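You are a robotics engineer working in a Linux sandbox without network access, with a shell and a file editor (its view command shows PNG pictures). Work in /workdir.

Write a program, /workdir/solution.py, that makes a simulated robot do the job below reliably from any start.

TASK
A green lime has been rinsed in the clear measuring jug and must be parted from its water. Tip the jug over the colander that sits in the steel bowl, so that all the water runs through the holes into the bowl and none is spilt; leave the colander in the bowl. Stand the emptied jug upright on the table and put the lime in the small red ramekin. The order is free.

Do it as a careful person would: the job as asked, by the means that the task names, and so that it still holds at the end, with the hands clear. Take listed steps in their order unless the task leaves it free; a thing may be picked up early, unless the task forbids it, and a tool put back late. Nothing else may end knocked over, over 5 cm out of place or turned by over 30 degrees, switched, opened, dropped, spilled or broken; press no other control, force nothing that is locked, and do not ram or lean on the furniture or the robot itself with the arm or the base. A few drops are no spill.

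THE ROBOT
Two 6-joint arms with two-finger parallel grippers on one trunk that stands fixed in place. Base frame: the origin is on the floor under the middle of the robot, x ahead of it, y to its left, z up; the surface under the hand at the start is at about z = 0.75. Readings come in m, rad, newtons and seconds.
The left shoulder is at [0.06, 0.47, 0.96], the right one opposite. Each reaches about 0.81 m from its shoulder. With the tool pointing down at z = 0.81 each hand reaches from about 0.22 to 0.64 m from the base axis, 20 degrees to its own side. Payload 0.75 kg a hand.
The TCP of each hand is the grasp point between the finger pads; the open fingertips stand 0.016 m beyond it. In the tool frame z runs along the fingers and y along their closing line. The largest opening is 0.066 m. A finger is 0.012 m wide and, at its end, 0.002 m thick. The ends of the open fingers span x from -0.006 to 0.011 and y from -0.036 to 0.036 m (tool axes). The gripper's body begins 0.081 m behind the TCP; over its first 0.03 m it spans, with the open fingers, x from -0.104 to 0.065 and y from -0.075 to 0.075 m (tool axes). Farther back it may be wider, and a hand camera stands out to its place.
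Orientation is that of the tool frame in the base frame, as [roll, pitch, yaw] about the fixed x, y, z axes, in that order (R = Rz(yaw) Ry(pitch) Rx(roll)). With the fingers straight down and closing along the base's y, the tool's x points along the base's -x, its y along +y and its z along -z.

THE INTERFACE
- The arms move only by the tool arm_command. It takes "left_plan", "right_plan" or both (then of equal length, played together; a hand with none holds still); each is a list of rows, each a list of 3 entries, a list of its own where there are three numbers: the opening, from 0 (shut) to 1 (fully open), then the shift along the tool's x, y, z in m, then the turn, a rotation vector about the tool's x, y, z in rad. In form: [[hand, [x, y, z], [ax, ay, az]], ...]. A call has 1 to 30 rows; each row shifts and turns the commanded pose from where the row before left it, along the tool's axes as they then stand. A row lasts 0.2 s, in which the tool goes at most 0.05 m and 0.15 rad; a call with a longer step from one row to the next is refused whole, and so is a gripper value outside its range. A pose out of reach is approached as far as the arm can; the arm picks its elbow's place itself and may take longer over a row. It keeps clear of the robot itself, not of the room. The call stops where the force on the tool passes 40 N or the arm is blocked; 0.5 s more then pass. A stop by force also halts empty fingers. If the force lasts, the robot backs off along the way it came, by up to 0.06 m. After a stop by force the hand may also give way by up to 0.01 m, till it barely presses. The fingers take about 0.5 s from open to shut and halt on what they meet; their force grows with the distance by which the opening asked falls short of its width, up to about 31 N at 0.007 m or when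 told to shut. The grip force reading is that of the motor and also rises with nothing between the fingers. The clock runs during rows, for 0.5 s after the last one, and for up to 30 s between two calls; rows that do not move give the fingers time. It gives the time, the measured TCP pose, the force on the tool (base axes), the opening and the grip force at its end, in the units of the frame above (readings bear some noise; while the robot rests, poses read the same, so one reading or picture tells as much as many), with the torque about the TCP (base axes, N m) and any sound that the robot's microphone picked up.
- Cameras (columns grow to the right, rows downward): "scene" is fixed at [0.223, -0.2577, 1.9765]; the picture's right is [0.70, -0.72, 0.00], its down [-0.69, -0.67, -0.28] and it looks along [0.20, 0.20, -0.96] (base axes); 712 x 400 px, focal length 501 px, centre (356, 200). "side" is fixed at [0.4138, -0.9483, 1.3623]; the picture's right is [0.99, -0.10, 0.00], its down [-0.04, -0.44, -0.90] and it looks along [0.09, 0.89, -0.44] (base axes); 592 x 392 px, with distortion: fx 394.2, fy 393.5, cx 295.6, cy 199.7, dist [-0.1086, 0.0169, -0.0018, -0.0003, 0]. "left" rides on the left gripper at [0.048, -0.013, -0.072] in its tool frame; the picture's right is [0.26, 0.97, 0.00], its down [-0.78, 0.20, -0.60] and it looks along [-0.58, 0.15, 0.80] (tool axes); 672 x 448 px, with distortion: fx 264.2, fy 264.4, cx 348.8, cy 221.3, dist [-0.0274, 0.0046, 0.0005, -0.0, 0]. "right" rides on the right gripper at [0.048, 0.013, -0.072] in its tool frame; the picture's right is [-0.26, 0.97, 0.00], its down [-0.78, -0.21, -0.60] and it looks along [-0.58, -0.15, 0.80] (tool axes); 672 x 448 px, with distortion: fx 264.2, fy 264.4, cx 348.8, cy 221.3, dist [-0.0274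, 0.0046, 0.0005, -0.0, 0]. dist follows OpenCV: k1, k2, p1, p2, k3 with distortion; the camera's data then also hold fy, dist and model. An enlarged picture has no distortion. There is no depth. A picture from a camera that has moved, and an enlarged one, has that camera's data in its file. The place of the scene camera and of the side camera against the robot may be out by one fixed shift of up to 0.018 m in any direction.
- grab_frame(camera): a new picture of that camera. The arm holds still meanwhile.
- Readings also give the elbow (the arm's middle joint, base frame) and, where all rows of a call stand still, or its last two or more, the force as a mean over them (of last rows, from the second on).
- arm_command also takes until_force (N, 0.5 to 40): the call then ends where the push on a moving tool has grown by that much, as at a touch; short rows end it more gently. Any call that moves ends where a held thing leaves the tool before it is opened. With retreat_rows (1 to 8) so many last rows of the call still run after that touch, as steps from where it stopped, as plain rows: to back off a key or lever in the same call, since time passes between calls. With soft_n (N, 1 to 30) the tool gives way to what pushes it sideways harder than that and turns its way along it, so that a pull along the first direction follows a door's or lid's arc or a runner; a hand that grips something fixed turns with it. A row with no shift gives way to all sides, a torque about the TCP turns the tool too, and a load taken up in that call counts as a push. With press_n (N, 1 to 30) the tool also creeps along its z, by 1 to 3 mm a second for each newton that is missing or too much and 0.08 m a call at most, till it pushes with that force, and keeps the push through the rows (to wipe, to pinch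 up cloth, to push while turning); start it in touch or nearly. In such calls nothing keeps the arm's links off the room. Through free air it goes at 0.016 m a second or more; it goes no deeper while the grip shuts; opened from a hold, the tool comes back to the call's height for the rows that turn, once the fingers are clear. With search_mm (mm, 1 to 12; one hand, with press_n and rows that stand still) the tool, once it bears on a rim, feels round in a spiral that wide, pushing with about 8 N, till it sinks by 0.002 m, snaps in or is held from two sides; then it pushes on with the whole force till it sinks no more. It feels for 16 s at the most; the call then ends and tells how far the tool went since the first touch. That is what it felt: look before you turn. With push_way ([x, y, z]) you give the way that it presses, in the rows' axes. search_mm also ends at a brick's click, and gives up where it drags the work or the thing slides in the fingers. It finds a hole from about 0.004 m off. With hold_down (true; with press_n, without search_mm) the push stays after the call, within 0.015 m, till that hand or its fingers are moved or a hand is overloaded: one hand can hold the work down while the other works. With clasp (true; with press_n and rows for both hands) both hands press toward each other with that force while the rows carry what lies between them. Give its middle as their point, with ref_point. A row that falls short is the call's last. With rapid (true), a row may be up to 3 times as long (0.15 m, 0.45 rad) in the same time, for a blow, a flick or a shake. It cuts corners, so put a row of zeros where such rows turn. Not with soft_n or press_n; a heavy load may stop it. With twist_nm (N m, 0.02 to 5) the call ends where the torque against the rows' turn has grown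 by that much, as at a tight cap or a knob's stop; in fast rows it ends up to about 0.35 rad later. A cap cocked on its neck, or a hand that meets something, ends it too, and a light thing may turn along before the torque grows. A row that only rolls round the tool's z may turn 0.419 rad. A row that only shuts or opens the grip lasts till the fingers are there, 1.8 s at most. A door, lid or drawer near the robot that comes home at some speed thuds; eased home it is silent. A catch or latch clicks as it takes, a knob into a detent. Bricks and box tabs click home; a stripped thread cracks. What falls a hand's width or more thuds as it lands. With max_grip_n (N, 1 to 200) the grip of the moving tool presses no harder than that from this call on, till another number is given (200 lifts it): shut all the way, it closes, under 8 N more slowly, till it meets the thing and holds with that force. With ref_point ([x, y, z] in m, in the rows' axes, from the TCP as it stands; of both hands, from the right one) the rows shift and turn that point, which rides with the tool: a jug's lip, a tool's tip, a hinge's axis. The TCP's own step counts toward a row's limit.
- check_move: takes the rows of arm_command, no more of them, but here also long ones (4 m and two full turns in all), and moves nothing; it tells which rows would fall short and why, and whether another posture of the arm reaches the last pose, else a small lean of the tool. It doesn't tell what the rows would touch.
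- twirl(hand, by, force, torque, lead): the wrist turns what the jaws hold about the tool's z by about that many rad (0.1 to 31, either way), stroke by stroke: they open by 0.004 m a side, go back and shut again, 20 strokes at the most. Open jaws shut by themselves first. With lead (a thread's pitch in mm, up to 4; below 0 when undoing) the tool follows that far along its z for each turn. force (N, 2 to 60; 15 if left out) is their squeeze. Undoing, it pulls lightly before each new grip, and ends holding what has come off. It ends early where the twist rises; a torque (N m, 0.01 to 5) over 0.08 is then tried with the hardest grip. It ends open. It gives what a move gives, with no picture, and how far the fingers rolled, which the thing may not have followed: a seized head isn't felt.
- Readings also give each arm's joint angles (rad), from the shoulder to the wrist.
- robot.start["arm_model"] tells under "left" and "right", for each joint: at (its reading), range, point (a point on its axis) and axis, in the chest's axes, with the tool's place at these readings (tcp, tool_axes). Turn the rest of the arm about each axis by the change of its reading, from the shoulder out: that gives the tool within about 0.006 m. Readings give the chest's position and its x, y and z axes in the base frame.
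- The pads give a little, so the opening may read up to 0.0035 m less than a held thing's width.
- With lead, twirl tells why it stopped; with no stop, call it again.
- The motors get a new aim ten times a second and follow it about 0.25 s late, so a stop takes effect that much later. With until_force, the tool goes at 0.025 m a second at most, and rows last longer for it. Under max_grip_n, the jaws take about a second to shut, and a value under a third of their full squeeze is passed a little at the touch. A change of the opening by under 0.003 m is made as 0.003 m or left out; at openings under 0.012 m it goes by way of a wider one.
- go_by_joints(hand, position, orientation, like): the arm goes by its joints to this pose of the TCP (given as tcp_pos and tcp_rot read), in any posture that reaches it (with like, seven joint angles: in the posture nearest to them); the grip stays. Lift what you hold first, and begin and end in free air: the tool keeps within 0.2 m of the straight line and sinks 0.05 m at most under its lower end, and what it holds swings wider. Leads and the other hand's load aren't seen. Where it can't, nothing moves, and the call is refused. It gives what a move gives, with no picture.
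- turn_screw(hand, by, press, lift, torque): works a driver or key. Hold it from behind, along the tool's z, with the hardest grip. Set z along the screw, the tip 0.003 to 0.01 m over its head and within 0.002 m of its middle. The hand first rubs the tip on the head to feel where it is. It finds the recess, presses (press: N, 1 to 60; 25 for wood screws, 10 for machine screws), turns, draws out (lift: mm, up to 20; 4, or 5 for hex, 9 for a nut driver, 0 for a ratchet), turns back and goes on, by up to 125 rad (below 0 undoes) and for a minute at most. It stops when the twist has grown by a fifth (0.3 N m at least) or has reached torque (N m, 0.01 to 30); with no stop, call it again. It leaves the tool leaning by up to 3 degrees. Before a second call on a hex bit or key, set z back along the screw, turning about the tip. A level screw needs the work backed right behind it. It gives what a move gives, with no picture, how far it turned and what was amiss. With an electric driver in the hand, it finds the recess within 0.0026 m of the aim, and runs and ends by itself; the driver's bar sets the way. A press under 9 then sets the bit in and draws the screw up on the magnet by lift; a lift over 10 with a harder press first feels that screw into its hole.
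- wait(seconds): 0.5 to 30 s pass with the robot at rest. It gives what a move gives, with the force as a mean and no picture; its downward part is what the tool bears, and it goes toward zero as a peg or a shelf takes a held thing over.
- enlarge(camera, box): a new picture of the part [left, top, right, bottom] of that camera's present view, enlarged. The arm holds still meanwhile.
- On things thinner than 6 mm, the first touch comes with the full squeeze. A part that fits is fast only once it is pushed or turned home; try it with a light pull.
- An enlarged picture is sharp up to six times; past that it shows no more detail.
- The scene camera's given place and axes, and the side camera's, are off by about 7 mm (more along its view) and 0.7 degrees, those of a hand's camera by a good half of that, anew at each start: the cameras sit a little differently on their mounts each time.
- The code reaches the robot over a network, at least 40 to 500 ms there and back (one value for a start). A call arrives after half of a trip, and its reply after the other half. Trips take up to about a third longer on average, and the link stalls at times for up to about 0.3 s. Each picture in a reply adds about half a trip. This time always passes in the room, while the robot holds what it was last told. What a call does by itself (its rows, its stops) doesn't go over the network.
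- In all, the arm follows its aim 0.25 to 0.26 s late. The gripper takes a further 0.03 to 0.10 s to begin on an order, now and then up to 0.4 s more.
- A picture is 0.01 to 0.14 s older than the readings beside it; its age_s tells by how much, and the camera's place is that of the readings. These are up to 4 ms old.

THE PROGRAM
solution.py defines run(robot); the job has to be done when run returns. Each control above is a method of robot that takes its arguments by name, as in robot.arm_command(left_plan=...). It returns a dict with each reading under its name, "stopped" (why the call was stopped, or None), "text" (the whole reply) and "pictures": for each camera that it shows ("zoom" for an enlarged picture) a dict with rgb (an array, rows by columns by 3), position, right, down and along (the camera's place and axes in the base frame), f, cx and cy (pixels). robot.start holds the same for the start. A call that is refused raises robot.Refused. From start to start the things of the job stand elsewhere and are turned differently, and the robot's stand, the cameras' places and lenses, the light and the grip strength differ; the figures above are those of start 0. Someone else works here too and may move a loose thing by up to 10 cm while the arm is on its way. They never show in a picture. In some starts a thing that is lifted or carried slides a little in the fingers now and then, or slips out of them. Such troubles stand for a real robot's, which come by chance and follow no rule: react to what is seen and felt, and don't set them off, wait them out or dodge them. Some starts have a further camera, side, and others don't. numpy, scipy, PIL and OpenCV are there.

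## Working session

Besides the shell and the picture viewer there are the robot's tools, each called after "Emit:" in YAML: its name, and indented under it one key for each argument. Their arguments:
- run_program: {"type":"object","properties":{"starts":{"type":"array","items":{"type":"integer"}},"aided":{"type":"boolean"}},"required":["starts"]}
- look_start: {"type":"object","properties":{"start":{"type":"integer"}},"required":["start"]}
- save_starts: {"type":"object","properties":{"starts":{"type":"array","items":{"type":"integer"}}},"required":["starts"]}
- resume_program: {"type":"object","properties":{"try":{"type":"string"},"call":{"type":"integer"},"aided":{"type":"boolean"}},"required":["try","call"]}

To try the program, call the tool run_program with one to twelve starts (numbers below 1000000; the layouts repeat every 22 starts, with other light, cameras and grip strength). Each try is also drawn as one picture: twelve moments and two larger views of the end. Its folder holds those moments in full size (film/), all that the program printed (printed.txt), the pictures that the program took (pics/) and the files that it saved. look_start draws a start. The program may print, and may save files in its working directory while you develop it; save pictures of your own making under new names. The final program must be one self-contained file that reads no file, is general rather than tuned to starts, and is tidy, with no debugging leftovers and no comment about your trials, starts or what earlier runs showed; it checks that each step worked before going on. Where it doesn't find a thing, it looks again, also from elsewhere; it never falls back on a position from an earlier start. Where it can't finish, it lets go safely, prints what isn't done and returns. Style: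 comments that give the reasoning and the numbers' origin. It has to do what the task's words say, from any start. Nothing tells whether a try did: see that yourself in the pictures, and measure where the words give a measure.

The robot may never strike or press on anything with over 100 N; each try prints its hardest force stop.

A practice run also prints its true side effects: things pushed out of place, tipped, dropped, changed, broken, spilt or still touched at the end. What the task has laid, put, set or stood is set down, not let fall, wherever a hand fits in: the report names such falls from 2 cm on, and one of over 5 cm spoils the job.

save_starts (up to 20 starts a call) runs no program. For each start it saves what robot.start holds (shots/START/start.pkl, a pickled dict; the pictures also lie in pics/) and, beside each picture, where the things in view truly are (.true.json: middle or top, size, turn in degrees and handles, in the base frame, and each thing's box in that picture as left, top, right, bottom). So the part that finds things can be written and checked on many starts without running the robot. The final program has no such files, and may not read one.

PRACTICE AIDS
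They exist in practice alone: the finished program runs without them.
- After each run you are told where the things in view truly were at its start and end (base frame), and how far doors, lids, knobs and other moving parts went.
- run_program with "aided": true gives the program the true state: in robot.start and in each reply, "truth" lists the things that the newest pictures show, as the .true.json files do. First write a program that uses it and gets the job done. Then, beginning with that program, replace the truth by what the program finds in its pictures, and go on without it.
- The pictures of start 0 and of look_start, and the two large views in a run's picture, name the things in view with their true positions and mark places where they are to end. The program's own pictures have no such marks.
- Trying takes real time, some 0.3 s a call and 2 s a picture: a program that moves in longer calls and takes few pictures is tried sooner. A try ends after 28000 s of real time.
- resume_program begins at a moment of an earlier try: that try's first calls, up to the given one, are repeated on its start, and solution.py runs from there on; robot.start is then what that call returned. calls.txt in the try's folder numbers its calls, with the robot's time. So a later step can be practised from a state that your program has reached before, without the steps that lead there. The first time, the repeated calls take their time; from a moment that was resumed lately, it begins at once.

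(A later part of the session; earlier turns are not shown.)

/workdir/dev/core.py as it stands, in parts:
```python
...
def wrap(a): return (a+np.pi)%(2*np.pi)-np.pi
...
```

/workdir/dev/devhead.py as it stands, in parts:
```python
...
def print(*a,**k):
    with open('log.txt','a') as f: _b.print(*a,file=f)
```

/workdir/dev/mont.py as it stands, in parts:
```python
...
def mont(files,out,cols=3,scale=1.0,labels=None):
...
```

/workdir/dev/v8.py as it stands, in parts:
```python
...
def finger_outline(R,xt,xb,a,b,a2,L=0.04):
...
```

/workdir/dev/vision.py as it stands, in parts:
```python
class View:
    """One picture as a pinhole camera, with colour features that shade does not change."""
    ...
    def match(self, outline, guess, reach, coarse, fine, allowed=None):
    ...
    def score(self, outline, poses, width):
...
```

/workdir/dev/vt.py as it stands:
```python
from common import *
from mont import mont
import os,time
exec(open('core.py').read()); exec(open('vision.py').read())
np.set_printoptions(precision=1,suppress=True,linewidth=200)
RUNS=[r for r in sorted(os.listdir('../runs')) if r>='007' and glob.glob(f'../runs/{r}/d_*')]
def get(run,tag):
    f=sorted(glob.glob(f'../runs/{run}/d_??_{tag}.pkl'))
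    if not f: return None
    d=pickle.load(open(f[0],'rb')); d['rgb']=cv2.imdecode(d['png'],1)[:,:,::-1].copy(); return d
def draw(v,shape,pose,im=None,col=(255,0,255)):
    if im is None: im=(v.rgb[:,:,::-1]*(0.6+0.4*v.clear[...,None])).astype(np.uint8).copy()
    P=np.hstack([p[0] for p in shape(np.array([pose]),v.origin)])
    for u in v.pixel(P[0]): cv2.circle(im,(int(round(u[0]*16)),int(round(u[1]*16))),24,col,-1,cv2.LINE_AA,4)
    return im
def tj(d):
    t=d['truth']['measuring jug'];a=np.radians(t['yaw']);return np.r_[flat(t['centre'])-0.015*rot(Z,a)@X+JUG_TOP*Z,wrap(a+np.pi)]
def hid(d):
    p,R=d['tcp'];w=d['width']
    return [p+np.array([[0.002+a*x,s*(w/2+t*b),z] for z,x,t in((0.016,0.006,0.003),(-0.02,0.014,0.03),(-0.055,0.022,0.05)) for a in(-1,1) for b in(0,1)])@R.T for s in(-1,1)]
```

View /workdir/dev/m1.png

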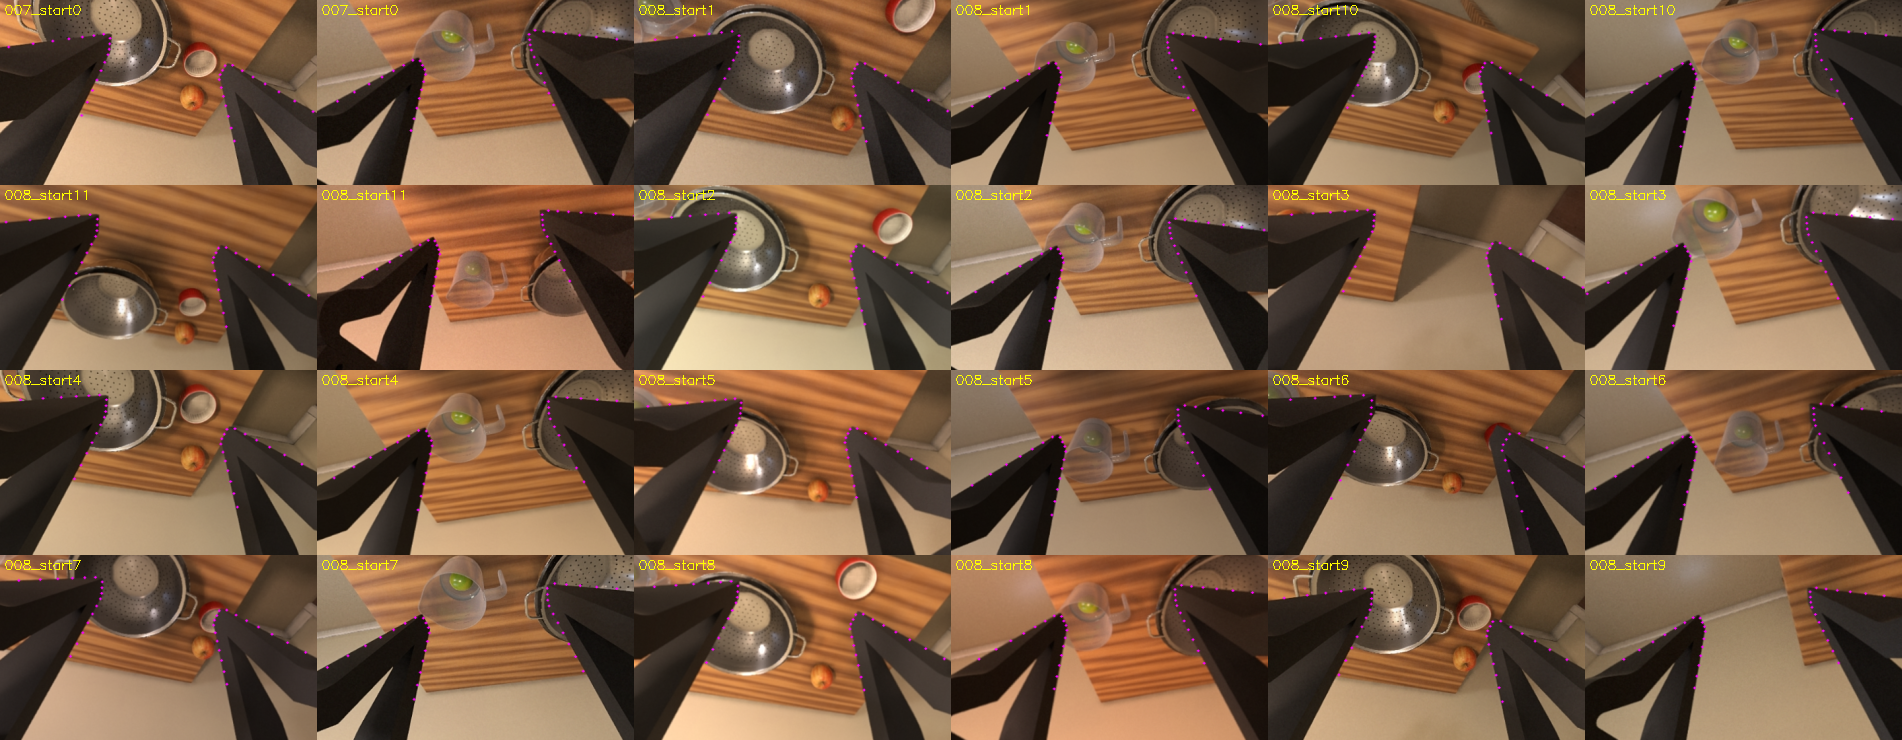

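```bash
cd /workdir/dev; cat > v10.py <<'EOF'
__name__='x'
exec(open('v8.py').read())
x=[0.0085,-0.002,0.19,0.45,0.17]
ims=[];lab=[]
for run in RUNS:
    d=get(run,'jug1');p,R=d['tcp'];v=View(d); j,s=v.match(finger_outline(R,*x),p,[0.012]*3,0.002,0.0005); off=(j-p)@R
    gR=get(run,'jug3')['tcp'][1]
    out=[]
    for tag in('jug3b','jug4','jug5','pour45','pour120','back','down'):
        d=get(run,tag)
        if d is None: continue
        p,R=d['tcp'];v=View(d); v.origin=v.origin-R@off
        up=R@gR.T@Z
        a=-np.radians(np.arange(14,36,2))
        fwd=np.cross(R[:,1],up)
        P=np.outer(0.06*np.sin(a),fwd)+np.outer(0.06*np.cos(a)-0.059,R[:,1])
        def o(poses,eye): yield poses[:,None]+P,-up,'dark',0.3
        ds=np.arange(-0.012,0.045,0.001)
        sc=v.score(o,p+np.outer(ds,up),0.001); k=sc.argmax()
        out.append('%s %d %.2f'%(tag[:5],round(ds[k]*1000),sc[k]))
        if tag in('jug4','back'): ims.append(draw(v,o,p+ds[k]*up)[100:400,150:450]);lab.append(run[9:]+' %d'%round(ds[k]*1000))
    print(run,round(np.degrees(np.arcsin(-gR[2,2]))),*out,sep=' | ')
mont(ims,'m1.png',10,0.63,lab)
EOF
python3 v10.py
```

```text
007_start0 | 65 | jug4 18 0.90 | pour4 18 0.98 | pour1 18 0.92 | back 17 0.89 | down 14 0.91
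008_start1 | 65 | jug4 19 0.99 | pour4 17 1.00 | pour1 18 0.99 | back 17 1.00
008_start10 | 65 | jug4 23 0.58 | pour4 22 0.64 | pour1 22 0.74 | back 22 0.60
008_start11 | 50 | jug4 14 0.76 | pour4 13 0.96 | pour1 12 0.99 | back 12 0.91
008_start2 | 65 | jug4 23 1.00 | pour4 23 1.00 | pour1 23 1.00 | back 23 1.00
008_start3 | 65 | jug4 17 0.99 | pour4 17 1.00 | pour1 17 0.99 | back 17 0.99
008_start4 | 65 | jug4 4 0.50 | pour4 2 0.62 | pour1 4 0.76 | back -1 0.33
008_start5 | 65 | jug4 18 0.87 | pour4 17 0.89 | pour1 18 0.90 | back 18 0.84
008_start6 | 65 | jug4 19 0.98 | pour4 19 1.00 | pour1 19 0.99 | back 19 1.00
008_start7 | 65 | jug4 19 0.99 | pour4 19 0.99 | pour1 19 0.94 | back 15 0.81
008_start8 | 65 | jug4 17 0.96 | pour4 11 0.81 | pour1 11 0.81 | back 12 0.81
008_start9 | 65 | jug4 15 1.00 | pour4 12 0.90 | pour1 12 0.90 | back 10 0.80
009_start12 | 65 | jug3b 28 0.82 | jug4 28 0.69 | jug5 28 0.76 | pour4 21 0.73 | pour1 21 0.75 | back 12 0.64 | down 8 0.82
009_start13 | 65 | jug3b 35 0.80 | jug4 35 0.78 | jug5 35 0.76 | pour4 34 0.87 | pour1 34 0.87 | back 31 0.74 | down 31 0.89
009_start14 | 75 | jug3b 33 0.99 | jug4 34 0.60 | jug5 34 0.66 | pour4 31 0.69 | pour1 32 0.80 | back 31 0.64 | down 30 1.00
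009_start15 | 65 | jug3b 33 0.73 | jug4 34 0.67 | jug5 33 0.72 | pour4 32 0.76 | pour1 32 0.89 | back 31 0.67 | down 32 0.73
009_start16 | 75 | jug3b 33 0.99 | jug4 35 0.92 | jug5 34 0.85 | pour4 31 0.88 | pour1 31 0.99 | back 20 0.70 | down 12 0.63
009_start17 | 65 | jug3b 34 0.78 | jug4 33 0.48 | jug5 33 0.45 | pour4 32 0.62 | pour1 32 0.71 | back 26 0.37 | down 26 0.46
009_start18 | 65 | jug3b 26 0.83 | jug4 26 0.79 | jug5 26 0.79 | pour4 25 0.96 | pour1 24 0.86 | back 24 0.87 | down 25 0.86
009_start19 | 65 | jug3b 31 0.86 | jug4 31 0.87 | jug5 30 0.86 | pour4 29 0.89 | pour1 30 0.93 | back 29 0.73 | down 29 0.88
009_start20 | 65 | jug3b 28 0.80 | jug4 29 0.78 | jug5 26 0.77 | pour4 26 0.81 | pour1 25 0.90 | back 25 0.75 | down 25 0.89
009_start21 | 65 | jug3b 28 0.78 | jug4 26 0.64 | jug5 27 0.68 | pour4 26 0.92 | pour1 26 0.88 | back 22 0.64 | down 23 0.89
009_start26 | 65 | jug3b 30 0.88 | jug4 30 0.87 | jug5 30 0.89 | pour4 26 1.00 | pour1 26 0.99 | back 26 0.97 | down 26 1.00
009_start33 | 50 | jug3b 33 0.41 | jug4 33 0.35 | jug5 33 0.35 | pour4 32 0.36 | pour1 32 0.45 | back 32 0.38 | down 32 0.34
```

View /workdir/dev/m1.png

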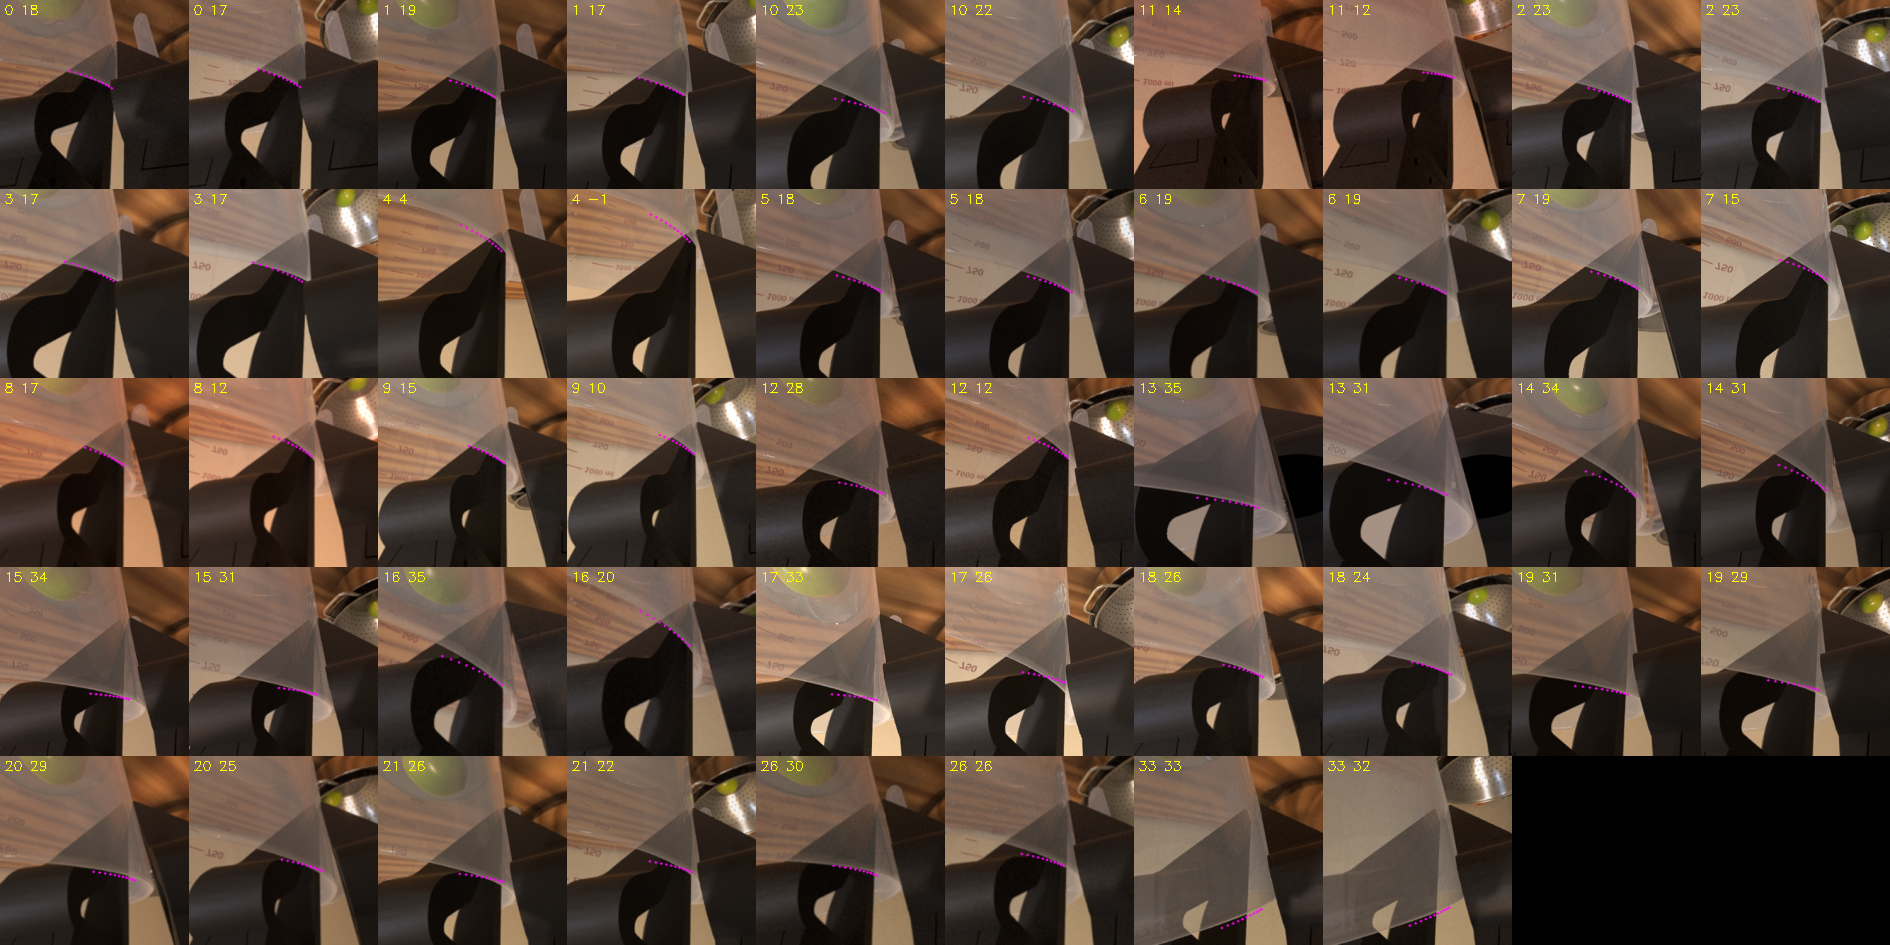

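```bash
cd /workdir/dev; cat v1.py | head -30; cat > v11.py <<'EOF'
__name__='x'
exec(open('v8.py').read())
x=[0.0085,-0.002,0.19,0.45,0.17]
ims=[];lab=[]
def tb(d): return np.r_[d['truth']['steel mixing bowl']['centre'][:2],0.875]
for run in RUNS:
    out=[]
    d=get(run,'zbowl');v=View(d);B0,s=v.match(bowl_outline,tb(d),[0.06,0.06,0],0.006,0.0015); out.append('scene %s %.2f'%(1000*(B0-tb(d))[:2],s))
    d=get(run,'zjug');v=View(d);J0,s=v.match(full_jug_outline,tj(d)[:3],[0.06,0.06,0],0.006,0.003); out.append('jug %s %.2f'%(1000*(J0-tj(d)[:3])[:2],s))
    for tag in('zbowl2','zpour45'):
        d=get(run,tag)
        v=View(d);B,s=v.match(bowl_outline,B0,[0.12,0.12,0],0.006,0.0015); out.append('%s %.2f'%(1000*(B-B0)[:2],s))
        if tag=='zpour45': ims.append(draw(v,bowl_outline,B));lab.append(run[9:]+' %.2f'%s)
    for tag in('col1','jug1'):
        d=get(run,tag);p,R=d['tcp'];v=View(d); j,s=v.match(finger_outline(R,*x),p,[0.012]*3,0.002,0.0005); off=(j-p)@R
        d['position']=d['position']-R@off; v=View(d,hid(d))
        B,s=v.match(bowl_outline,B0,[0.08,0.08,0.02],0.008,0.002); out.append('%s %s %.2f'%(tag,1000*(B-tb(d)),s))
        ims.append(draw(v,bowl_outline,B));lab.append(run[9:]+' %.2f'%s)
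    print(run,*out,sep=' | ')
ims=[cv2.resize(i,(672,448)) for i in ims]
mont(ims[:48],'m1.png',6,0.45,lab)
EOF
python3 v11.py
```

```text
exec(open('vt.py').read())
ims=[]
for run in RUNS:
    d=get(run,'scene');v=View(d);T=d['truth'];t=time.time()
    b,sb=v.match(bowl_outline,[0.5,0,0.875],[0.35,0.5,0],0.012,0.003)
    far=lambda P:np.linalg.norm(P[:,:2]-b[:2],axis=1)>0.15
    r,sr=v.match(ramekin_outline,[0.5,0,0.796],[0.35,0.55,0],0.005,0.003,far)
    r2,sr2=v.match(ramekin_outline,[0.5,0,0.796],[0.35,0.55,0],0.005,0.003,lambda P:far(P)&(np.linalg.norm(P-r,axis=1)>0.06))
    far2=lambda P:far(P)&(np.linalg.norm(P[:,:2]-r[:2],axis=1)>0.09)
    j,sj=v.match(full_jug_outline,[0.5,0,0.895],[0.35,0.55,0],0.008,0.004,far2)
    j2,sj2=v.match(full_jug_outline,[0.5,0,0.895],[0.35,0.55,0],0.008,0.004,lambda P:far2(P)&(np.linalg.norm(P-j,axis=1)>0.08))
    print(run,'bowl %.2f'%sb,'ram',1000*(r-T['ramekin']['centre'])[:2],'%.2f %.2f'%(sr,sr2),'jug',1000*(j-tj(d)[:3])[:2],'%.2f %.2f'%(sj,sj2),'%.1fs'%(time.time()-t))
007_start0 | scene [0. 9.] 0.73 | jug [0. 9.] 0.51 | [-1.5  0. ] 0.63 | [0. 0.] 0.45 | col1 [-6.  9. -4.] 0.47 | jug1 [ 26.   5. -22.] 0.19
008_start1 | scene [-15.  -3.] 0.83 | jug [-18.  -9.] 0.39 | [0. 0.] 0.78 | [ 0.  -1.5] 0.54 | col1 [9. 7. 0.] 0.55 | jug1 [-19. -15.  10.] 0.20
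008_start10 | scene [3. 0.] 0.63 | jug [0. 0.] 0.32 | [0. 0.] 0.58 | [0. 0.] 0.41 | col1 [-7. -8.  8.] 0.42 | jug1 [19.  2. 22.] 0.17
008_start11 | scene [-12.   16.5] 0.72 | jug [-12.  18.] 0.49 | [-1.5  3. ] 0.65 | [-1.5  3. ] 0.46 | col1 [ 2.  -1.5  4. ] 0.39 | jug1 [-16.  -41.5  10. ] 0.22
008_start2 | scene [  1.5 -25.5] 0.68 | jug [  6. -27.] 0.40 | [-1.5  0. ] 0.62 | [0.  1.5] 0.48 | col1 [ 7.5 -1.5  6. ] 0.45 | jug1 [-10.5 -21.5  32. ] 0.22
008_start3 | scene [-4.5 -9. ] 0.80 | jug [ -3. -12.] 0.39 | [0. 0.] 0.76 | [ 0.  -1.5] 0.44 | col1 [-10.5  -9.   12. ] 0.34 | jug1 [ -6.5 -21.  -30. ] 0.28
008_start4 | scene [ 1.5 -6. ] 0.80 | jug [ -3. -12.] 0.42 | [1.5 0. ] 0.74 | [ 0.  -1.5] 0.47 | col1 [-10.5  -0.   -4. ] 0.50 | jug1 [-2.5 -8.   0. ] 0.24
008_start5 | scene [-7.5 -9. ] 0.78 | jug [-9. -9.] 0.53 | [0. 0.] 0.67 | [-1.5  1.5] 0.55 | col1 [ 2.5 -7.   6. ] 0.45 | jug1 [-1.5 -3.   4. ] 0.17
008_start6 | scene [  7.5 -16.5] 0.80 | jug [  9. -18.] 0.57 | [0. 0.] 0.70 | [0.  1.5] 0.51 | col1 [ -8.5 -10.5   4. ] 0.37 | jug1 [-26.5   3.5   0. ] 0.13
008_start7 | scene [ 16.5 -16.5] 0.71 | jug [ 15. -15.] 0.49 | [-1.5  0. ] 0.65 | [-1.5  0. ] 0.57 | col1 [-3.5  2.5 -4. ] 0.53 | jug1 [ -1.5 -20.5  16. ] 0.27
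008_start8 | scene [13.5 33. ] 0.78 | jug [15. 33.] 0.37 | [1.5 0. ] 0.69 | [0.  1.5] 0.45 | col1 [ 5.5 -1.   6. ] 0.46 | jug1 [  3.5  -7.  -14. ] 0.26
008_start9 | scene [-6.   7.5] 0.79 | jug [-9.  3.] 0.41 | [0. 0.] 0.75 | [0. 0.] 0.50 | col1 [-4.  -2.5 -2. ] 0.61 | jug1 [-18.    5.5 -20. ] 0.27
009_start12 | scene [13.5 -4.5] 0.51 | jug [ 15. -15.] 0.41 | [0. 0.] 0.50 | [-1.5 -1.5] 0.35 | col1 [-4.5 -2.5  0. ] 0.47 | jug1 [  1.5 -16.5   2. ] 0.36
009_start13 | scene [18.  6.] 0.59 | jug [12.  3.] 0.36 | [0. 0.] 0.66 | [ 0. -3.] 0.54 | col1 [  0. -10.   8.] 0.49 | jug1 [-8. -4. 28.] 0.24
009_start14 | scene [12.  3.] 0.80 | jug [15.  3.] 0.44 | [1.5 0. ] 0.71 | [1.5 0. ] 0.44 | col1 [ 6. -5.  8.] 0.40 | jug1 [-16. -25.  20.] 0.28
009_start15 | scene [15.   4.5] 0.75 | jug [18.  0.] 0.38 | [0.  1.5] 0.64 | [0.  1.5] 0.42 | col1 [-1.   0.5 -2. ] 0.59 | jug1 [-13.    8.5  12. ] 0.20
009_start16 | scene [-12.  12.] 0.46 | jug [-15.   9.] 0.48 | [0.  1.5] 0.45 | [ 3.  -1.5] 0.44 | col1 [ -8. -14.   2.] 0.56 | jug1 [-32.  -8.  28.] 0.19
009_start17 | scene [-9.  -1.5] 0.73 | jug [-9.  0.] 0.39 | [0. 0.] 0.65 | [-1.5  1.5] 0.54 | col1 [-7.  -3.5 -2. ] 0.61 | jug1 [-7.  -5.5 18. ] 0.19
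009_start18 | scene [0. 9.] 0.73 | jug [ 0. 12.] 0.37 | [-1.5  0. ] 0.67 | [0. 0.] 0.49 | col1 [  0. -11.  10.] 0.45 | jug1 [ -4. -11. -36.] 0.28
009_start19 | scene [ 0.  -1.5] 0.78 | jug [-6. -6.] 0.41 | [0. 0.] 0.77 | [0. 0.] 0.55 | col1 [ 4.   8.5 -6. ] 0.46 | jug1 [-34.  -25.5  30. ] 0.24
009_start20 | scene [-31.5   7.5] 0.43 | jug [-36.  -3.] 0.35 | [-1.5  0. ] 0.48 | [ 3.  -1.5] 0.36 | col1 [ -1.5   7.5 -10. ] 0.47 | jug1 [ -3.5 -22.5   8. ] 0.31
009_start21 | scene [  0. -12.] 0.35 | jug [ -3. -27.] 0.23 | [0. 0.] 0.36 | [ 1.5 -3. ] 0.35 | col1 [-4. -4.  2.] 0.36 | jug1 [-22. -12.   0.] 0.29
009_start26 | scene [-12.   -7.5] 0.77 | jug [-15. -15.] 0.43 | [0. 0.] 0.77 | [ 0.  -1.5] 0.42 | col1 [-10.    0.5  -4. ] 0.51 | jug1 [ 8.  -1.5 -6. ] 0.20
009_start33 | scene [-6.   4.5] 0.74 | jug [-3.  0.] 0.42 | [-1.5 -1.5] 0.70 | [-1.5 -1.5] 0.51 | col1 [ 4.  -1.5  2. ] 0.38 | jug1 [  2.  -21.5   6. ] 0.19
```

View /workdir/dev/m1.png

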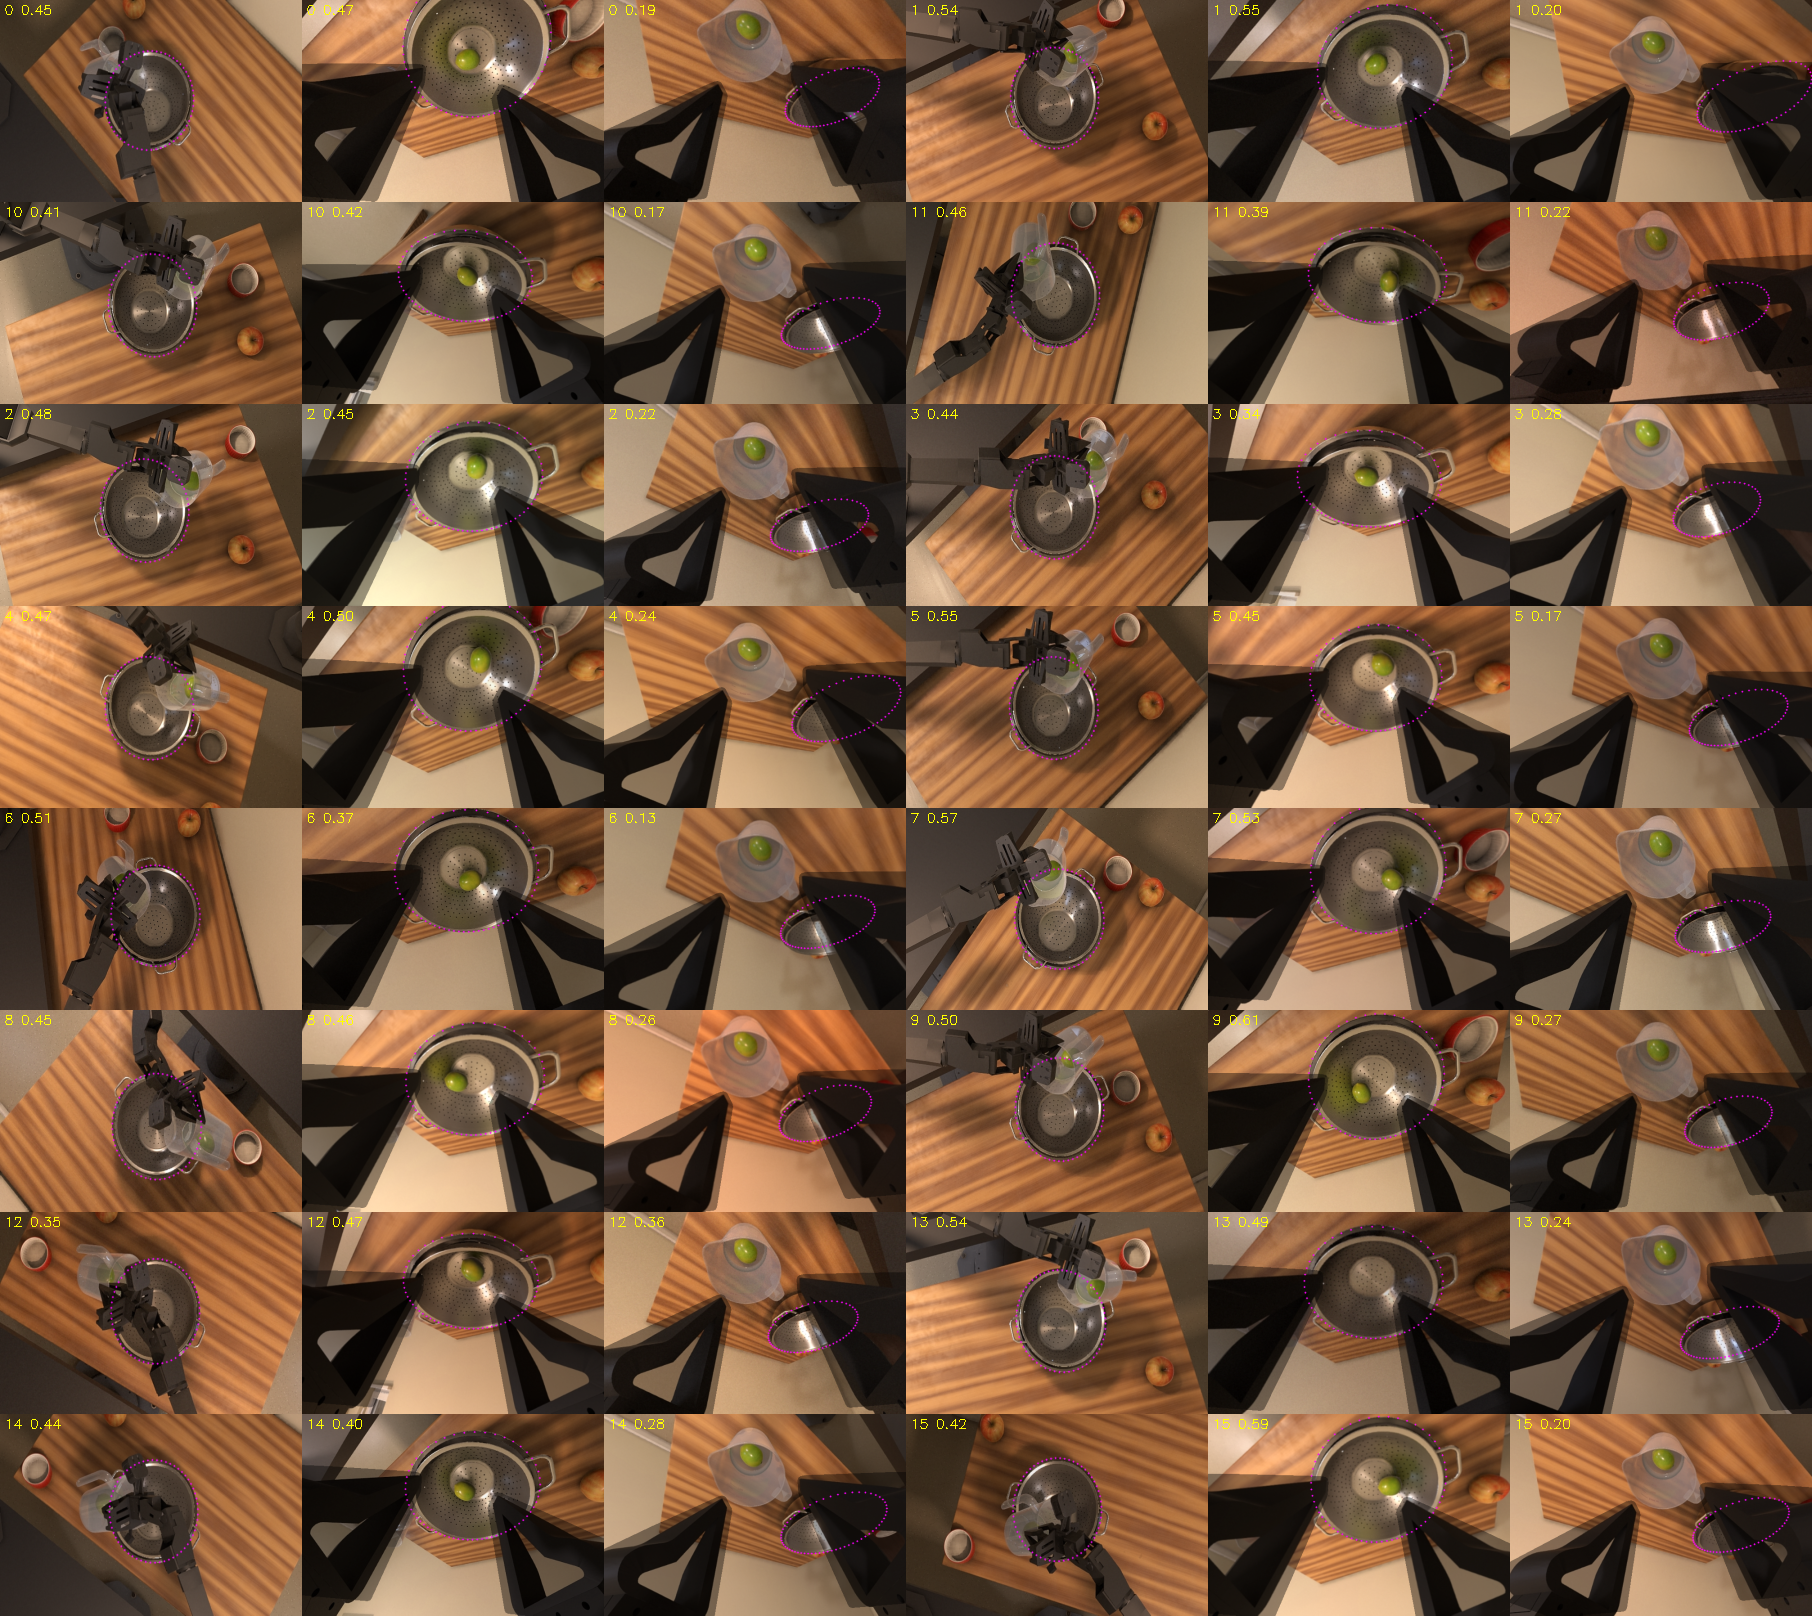

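```bash
cd /workdir/dev; cat > v12.py <<'EOF'
__name__='x'
exec(open('v8.py').read())
x=[0.0085,-0.002,0.19,0.45,0.17]
def tb(d): return np.r_[d['truth']['steel mixing bowl']['centre'][:2],0.875]
def tr(d): return np.r_[d['truth']['ramekin']['centre'][:2],0.796]
for run in RUNS:
    out=[]
    d=get(run,'zbowl2');v=View(d);b=tb(d);r=tr(d);J=tj(d)[:3]
    away=lambda P,c,k:np.linalg.norm(P[:,:2]-c[:2],axis=1)>k
    j,s=v.match(full_jug_outline,np.r_[b[:2],0.895],[0.25,0.35,0],0.008,0.003,lambda P:away(P,b,0.17)&away(P,r,0.1)); out.append('negjug %.2f'%s)
    j,s=v.match(ramekin_outline,np.r_[b[:2],0.796],[0.25,0.35,0],0.005,0.002,lambda P:away(P,b,0.15)&away(P,r,0.1)); out.append('negram %.2f'%s)
    j,s=v.match(lime_outline,np.r_[b[:2]+[0,0.1],0.775],[0.25,0.2,0],0.005,0.002); out.append('neglime %.2f'%s)
    d=get(run,'zjug');v=View(d);j,s=v.match(bowl_outline,np.r_[J[:2],0.875],[0.08,0.08,0],0.008,0.003); out.append('negbowl %.2f'%s)
    d=get(run,'zram');v=View(d);j,s=v.match(ramekin_outline,r,[0.05,0.05,0],0.004,0.002); out.append('ram %.2f'%s)
    d=get(run,'zend')
    if d:
        v=View(d);j,s=v.match(ramekin_outline,r,[0.05,0.05,0],0.004,0.002); l,s2=v.match(lime_outline,np.r_[j[:2],0.781],[0.05,0.05,0],0.004,0.002); out.append('end %.2f %.2f %.0f'%(s,s2,1000*np.linalg.norm((l-j)[:2])))
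    d=get(run,'jug1');p,R=d['tcp'];v=View(d); j,s=v.match(finger_outline(R,*x),p,[0.012]*3,0.002,0.0005); off=(j-p)@R
    d['position']=d['position']-R@off; v=View(d,hid(d));g=tj(d)
    j,sj=v.match(jug_outline,g[:3]+[0.02,-0.02,0],[0.1,0.1,0.012],0.006,0.003)
    j,sj=v.match(jug_outline,np.r_[j,g[3]],[0.006,0.006,0.006,0.5],0.003,0.0015)
    out.append('%s %.2f %.0f'%(1000*(j-g)[:3],sj,np.degrees(wrap(j[3]-g[3]))))
    for tag in('jug2','released'):
        d=get(run,tag);p,R=d['tcp'];d['position']=d['position']-R@off; v=View(d,hid(d));g=tj(d)
        k,sj=v.match(jug_outline,j,[0.021,0.021,0.012,0],0.003,0.0015)
        out.append('%s %.2f'%(1000*(k-g)[:3],sj))
    print(run,*out,sep=' | ')
EOF
python3 v12.py; ls ../runs/009_start12
```

```text
007_start0 | negjug 0.20 | negram 0.14 | neglime 0.25 | negbowl 0.12 | ram 0.88 | end 0.72 0.68 8 | [-7.  -6.5 -1.5] 0.35 -4 | [  8.   -6.5 -12. ] 0.20 | [-3.6 -6.2 -6. ] 0.22
008_start1 | negjug 0.16 | negram 0.13 | neglime 0.29 | negbowl 0.08 | ram 0.88 | end 0.87 0.68 7 | [11.  -0.5 -3. ] 0.45 4 | [8.  2.5 0. ] 0.29 | [7.  2.  1.5] 0.28
008_start10 | negjug 0.17 | negram 0.11 | neglime 0.26 | negbowl 0.07 | ram 0.92 | end 0.02 0.04 55 | [11.  14.5  0. ] 0.44 4 | [20.  11.5 -3. ] 0.17 | [6.2 6.5 3. ] 0.20
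008_start11 | negjug 0.11 | negram 0.18 | neglime 0.25 | negbowl 0.11 | ram 0.92 | end 0.92 0.70 6 | [-2.5 -8.  -4.5] 0.39 -4 | [-13.   -0.5  -3. ] 0.16 | [-23.3  -4.6   3. ] 0.19
008_start2 | negjug 0.24 | negram 0.17 | neglime 0.15 | negbowl 0.08 | ram 0.91 | end 0.91 0.66 4 | [0.5 7.  1.5] 0.46 -3 | [-2.5  1.   1.5] 0.24 | [1.2 5.  0. ] 0.25
008_start3 | negjug 0.19 | negram 0.12 | neglime 0.26 | negbowl 0.08 | ram 0.92 | end 0.06 0.14 54 | [ -1.  -18.5  -7.5] 0.36 2 | [-5.5 -5.  -4.5] 0.17 | [-15.7  -8.6   3. ] 0.23
008_start4 | negjug 0.21 | negram 0.10 | neglime 0.23 | negbowl 0.09 | ram 0.90 | end 0.90 0.65 8 | [ 9.5 -3.5 -4.5] 0.40 3 | [ 6.5 -0.5 -0. ] 0.21 | [ 4.9  1.2 -1.5] 0.25
008_start5 | negjug 0.22 | negram 0.17 | neglime 0.13 | negbowl 0.11 | ram 0.91 | end 0.03 0.05 33 | [-1.   2.5 -3. ] 0.47 -2 | [ 3.5  1.  -4.5] 0.20 | [ 4.3  2.  -7.5] 0.24
008_start6 | negjug 0.12 | negram 0.16 | neglime 0.15 | negbowl 0.11 | ram 0.91 | end 0.89 0.73 6 | [-7.   8.5 -1.5] 0.43 9 | [ 5.  1. -3.] 0.17 | [ 6.5  1.5 -4.5] 0.24
008_start7 | negjug 0.27 | negram 0.21 | neglime 0.30 | negbowl 0.13 | ram 0.92 | end 0.92 0.66 7 | [-7. -2.  0.] 0.48 -5 | [-13.   -6.5  -1.5] 0.18 | [-10.8  -6.1  -1.5] 0.25
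008_start8 | negjug 0.13 | negram 0.12 | neglime 0.23 | negbowl 0.11 | ram 0.90 | end 0.89 0.71 6 | [ 8.  -8.  -7.5] 0.38 3 | [ 8.  -0.5 -4.5] 0.24 | [ 3.8 -2.7 -3. ] 0.19
008_start9 | negjug 0.19 | negram 0.09 | neglime 0.26 | negbowl 0.10 | ram 0.88 | end 0.07 0.18 56 | [ 2.  -3.5 -7.5] 0.38 6 | [11.  -3.5 -3. ] 0.22 | [14.3 -4.6 -6. ] 0.25
009_start12 | negjug 0.17 | negram 0.12 | neglime 0.15 | negbowl 0.10 | ram 0.85 | end 0.83 0.70 10 | [ 6.5 -6.5 -3. ] 0.44 -2 | [ 6.5 -2.  -1.5] 0.21 | [ 4.8 -3.5  0. ] 0.27
009_start13 | negjug 0.18 | negram 0.17 | neglime 0.27 | negbowl 0.10 | ram 0.79 | [ 0.5 17.5  0. ] 0.44 6 | [ 8.  7. -3.] 0.18 | [-3.  5.  3.] 0.20
009_start14 | negjug 0.18 | negram 0.15 | neglime 0.15 | negbowl 0.11 | ram 0.92 | end 0.91 0.67 2 | [ 2. -2. -3.] 0.44 -2 | [ 2.  -5.  -1.5] 0.24 | [ 9.1 -1.1 -6. ] 0.21
009_start15 | negjug 0.21 | negram 0.16 | neglime 0.26 | negbowl 0.10 | ram 0.91 | end 0.90 0.71 6 | [-4.  10.   4.5] 0.43 -1 | [2.  5.5 3. ] 0.27 | [1.6 7.3 1.5] 0.24
009_start16 | negjug 0.21 | negram 0.18 | neglime 0.15 | negbowl 0.11 | ram 0.67 | end 0.60 0.72 10 | [-4.  13.   1.5] 0.43 2 | [2.  8.5 0. ] 0.23 | [ 5.6 10.8 -6. ] 0.21
009_start17 | negjug 0.19 | negram 0.16 | neglime 0.30 | negbowl 0.09 | ram 0.92 | end 0.92 0.70 6 | [17.  4.  0.] 0.43 3 | [2.  8.5 7.5] 0.25 | [ 5.4 10.1  7.5] 0.26
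009_start18 | negjug 0.17 | negram 0.15 | neglime 0.15 | negbowl 0.09 | ram 0.89 | end 0.89 0.71 3 | [  8. -14.  -9.] 0.39 6 | [ 9.5  1.  -7.5] 0.20 | [12.8 -2.7 -7.5] 0.20
009_start19 | negjug 0.18 | negram 0.15 | neglime 0.15 | negbowl 0.10 | ram 0.90 | end 0.89 0.66 10 | [ 5.   4.  -1.5] 0.50 2 | [ 6.5  2.5 -0. ] 0.25 | [ 7.6  1.8 -0. ] 0.20
009_start20 | negjug 0.15 | negram 0.09 | neglime 0.25 | negbowl 0.10 | ram 0.81 | end 0.72 0.66 13 | [ 8. -5. -3.] 0.46 -2 | [ 6.5 -0.5 -3. ] 0.23 | [-6.3 -2.   3. ] 0.20
009_start21 | negjug 0.09 | negram 0.11 | neglime 0.17 | negbowl 0.08 | ram 0.81 | end 0.79 0.66 12 | [ 9.5 -3.5 -3. ] 0.43 6 | [12.5 -0.5  0. ] 0.21 | [13.5  0.  -1.5] 0.29
009_start26 | negjug 0.10 | negram 0.14 | neglime 0.24 | negbowl 0.09 | ram 0.92 | end 0.89 0.73 7 | [ 9.5 -3.5 -3. ] 0.39 2 | [ 3.5 -0.5  1.5] 0.25 | [ 2.1 -0.9  3. ] 0.21
009_start33 | negjug 0.17 | negram 0.13 | neglime 0.25 | negbowl 0.11 | ram 0.91 | [ 3.5 -5.  -6. ] 0.48 -4 | [-17.5  -2.    0. ] 0.13 | [-3.1  8.3 -7.5] 0.14
calls.txt
d_00_scene.pkl
d_01_zjug.pkl
d_02_zbowl.pkl
d_03_zram.pkl
d_04_jug1.pkl
d_05_jug2.pkl
d_06_jug3.pkl
d_07_jug3b.pkl
d_08_jug4.pkl
d_09_jug5.pkl
d_10_zbowl2.pkl
d_11_pour45.pkl
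d_12_zpour45.pkl
d_13_pour120.pkl
d_14_zpour120.pkl
d_15_back.pkl
d_16_down.pkl
d_17_released.pkl
d_18_scene2.pkl
d_19_zlime.pkl
d_20_zjug2.pkl
d_21_col1.pkl
d_22_lime1.pkl
d_23_lime2.pkl
d_24_lime3.pkl
d_25_lime5.pkl
d_26_ram1.pkl
d_27_ram2.pkl
d_28_ram3.pkl
d_29_ram4.pkl
d_30_ram6.pkl
d_31_zend.pkl
film
film.png
log.txt
pics
printed.txt
solution.py
```

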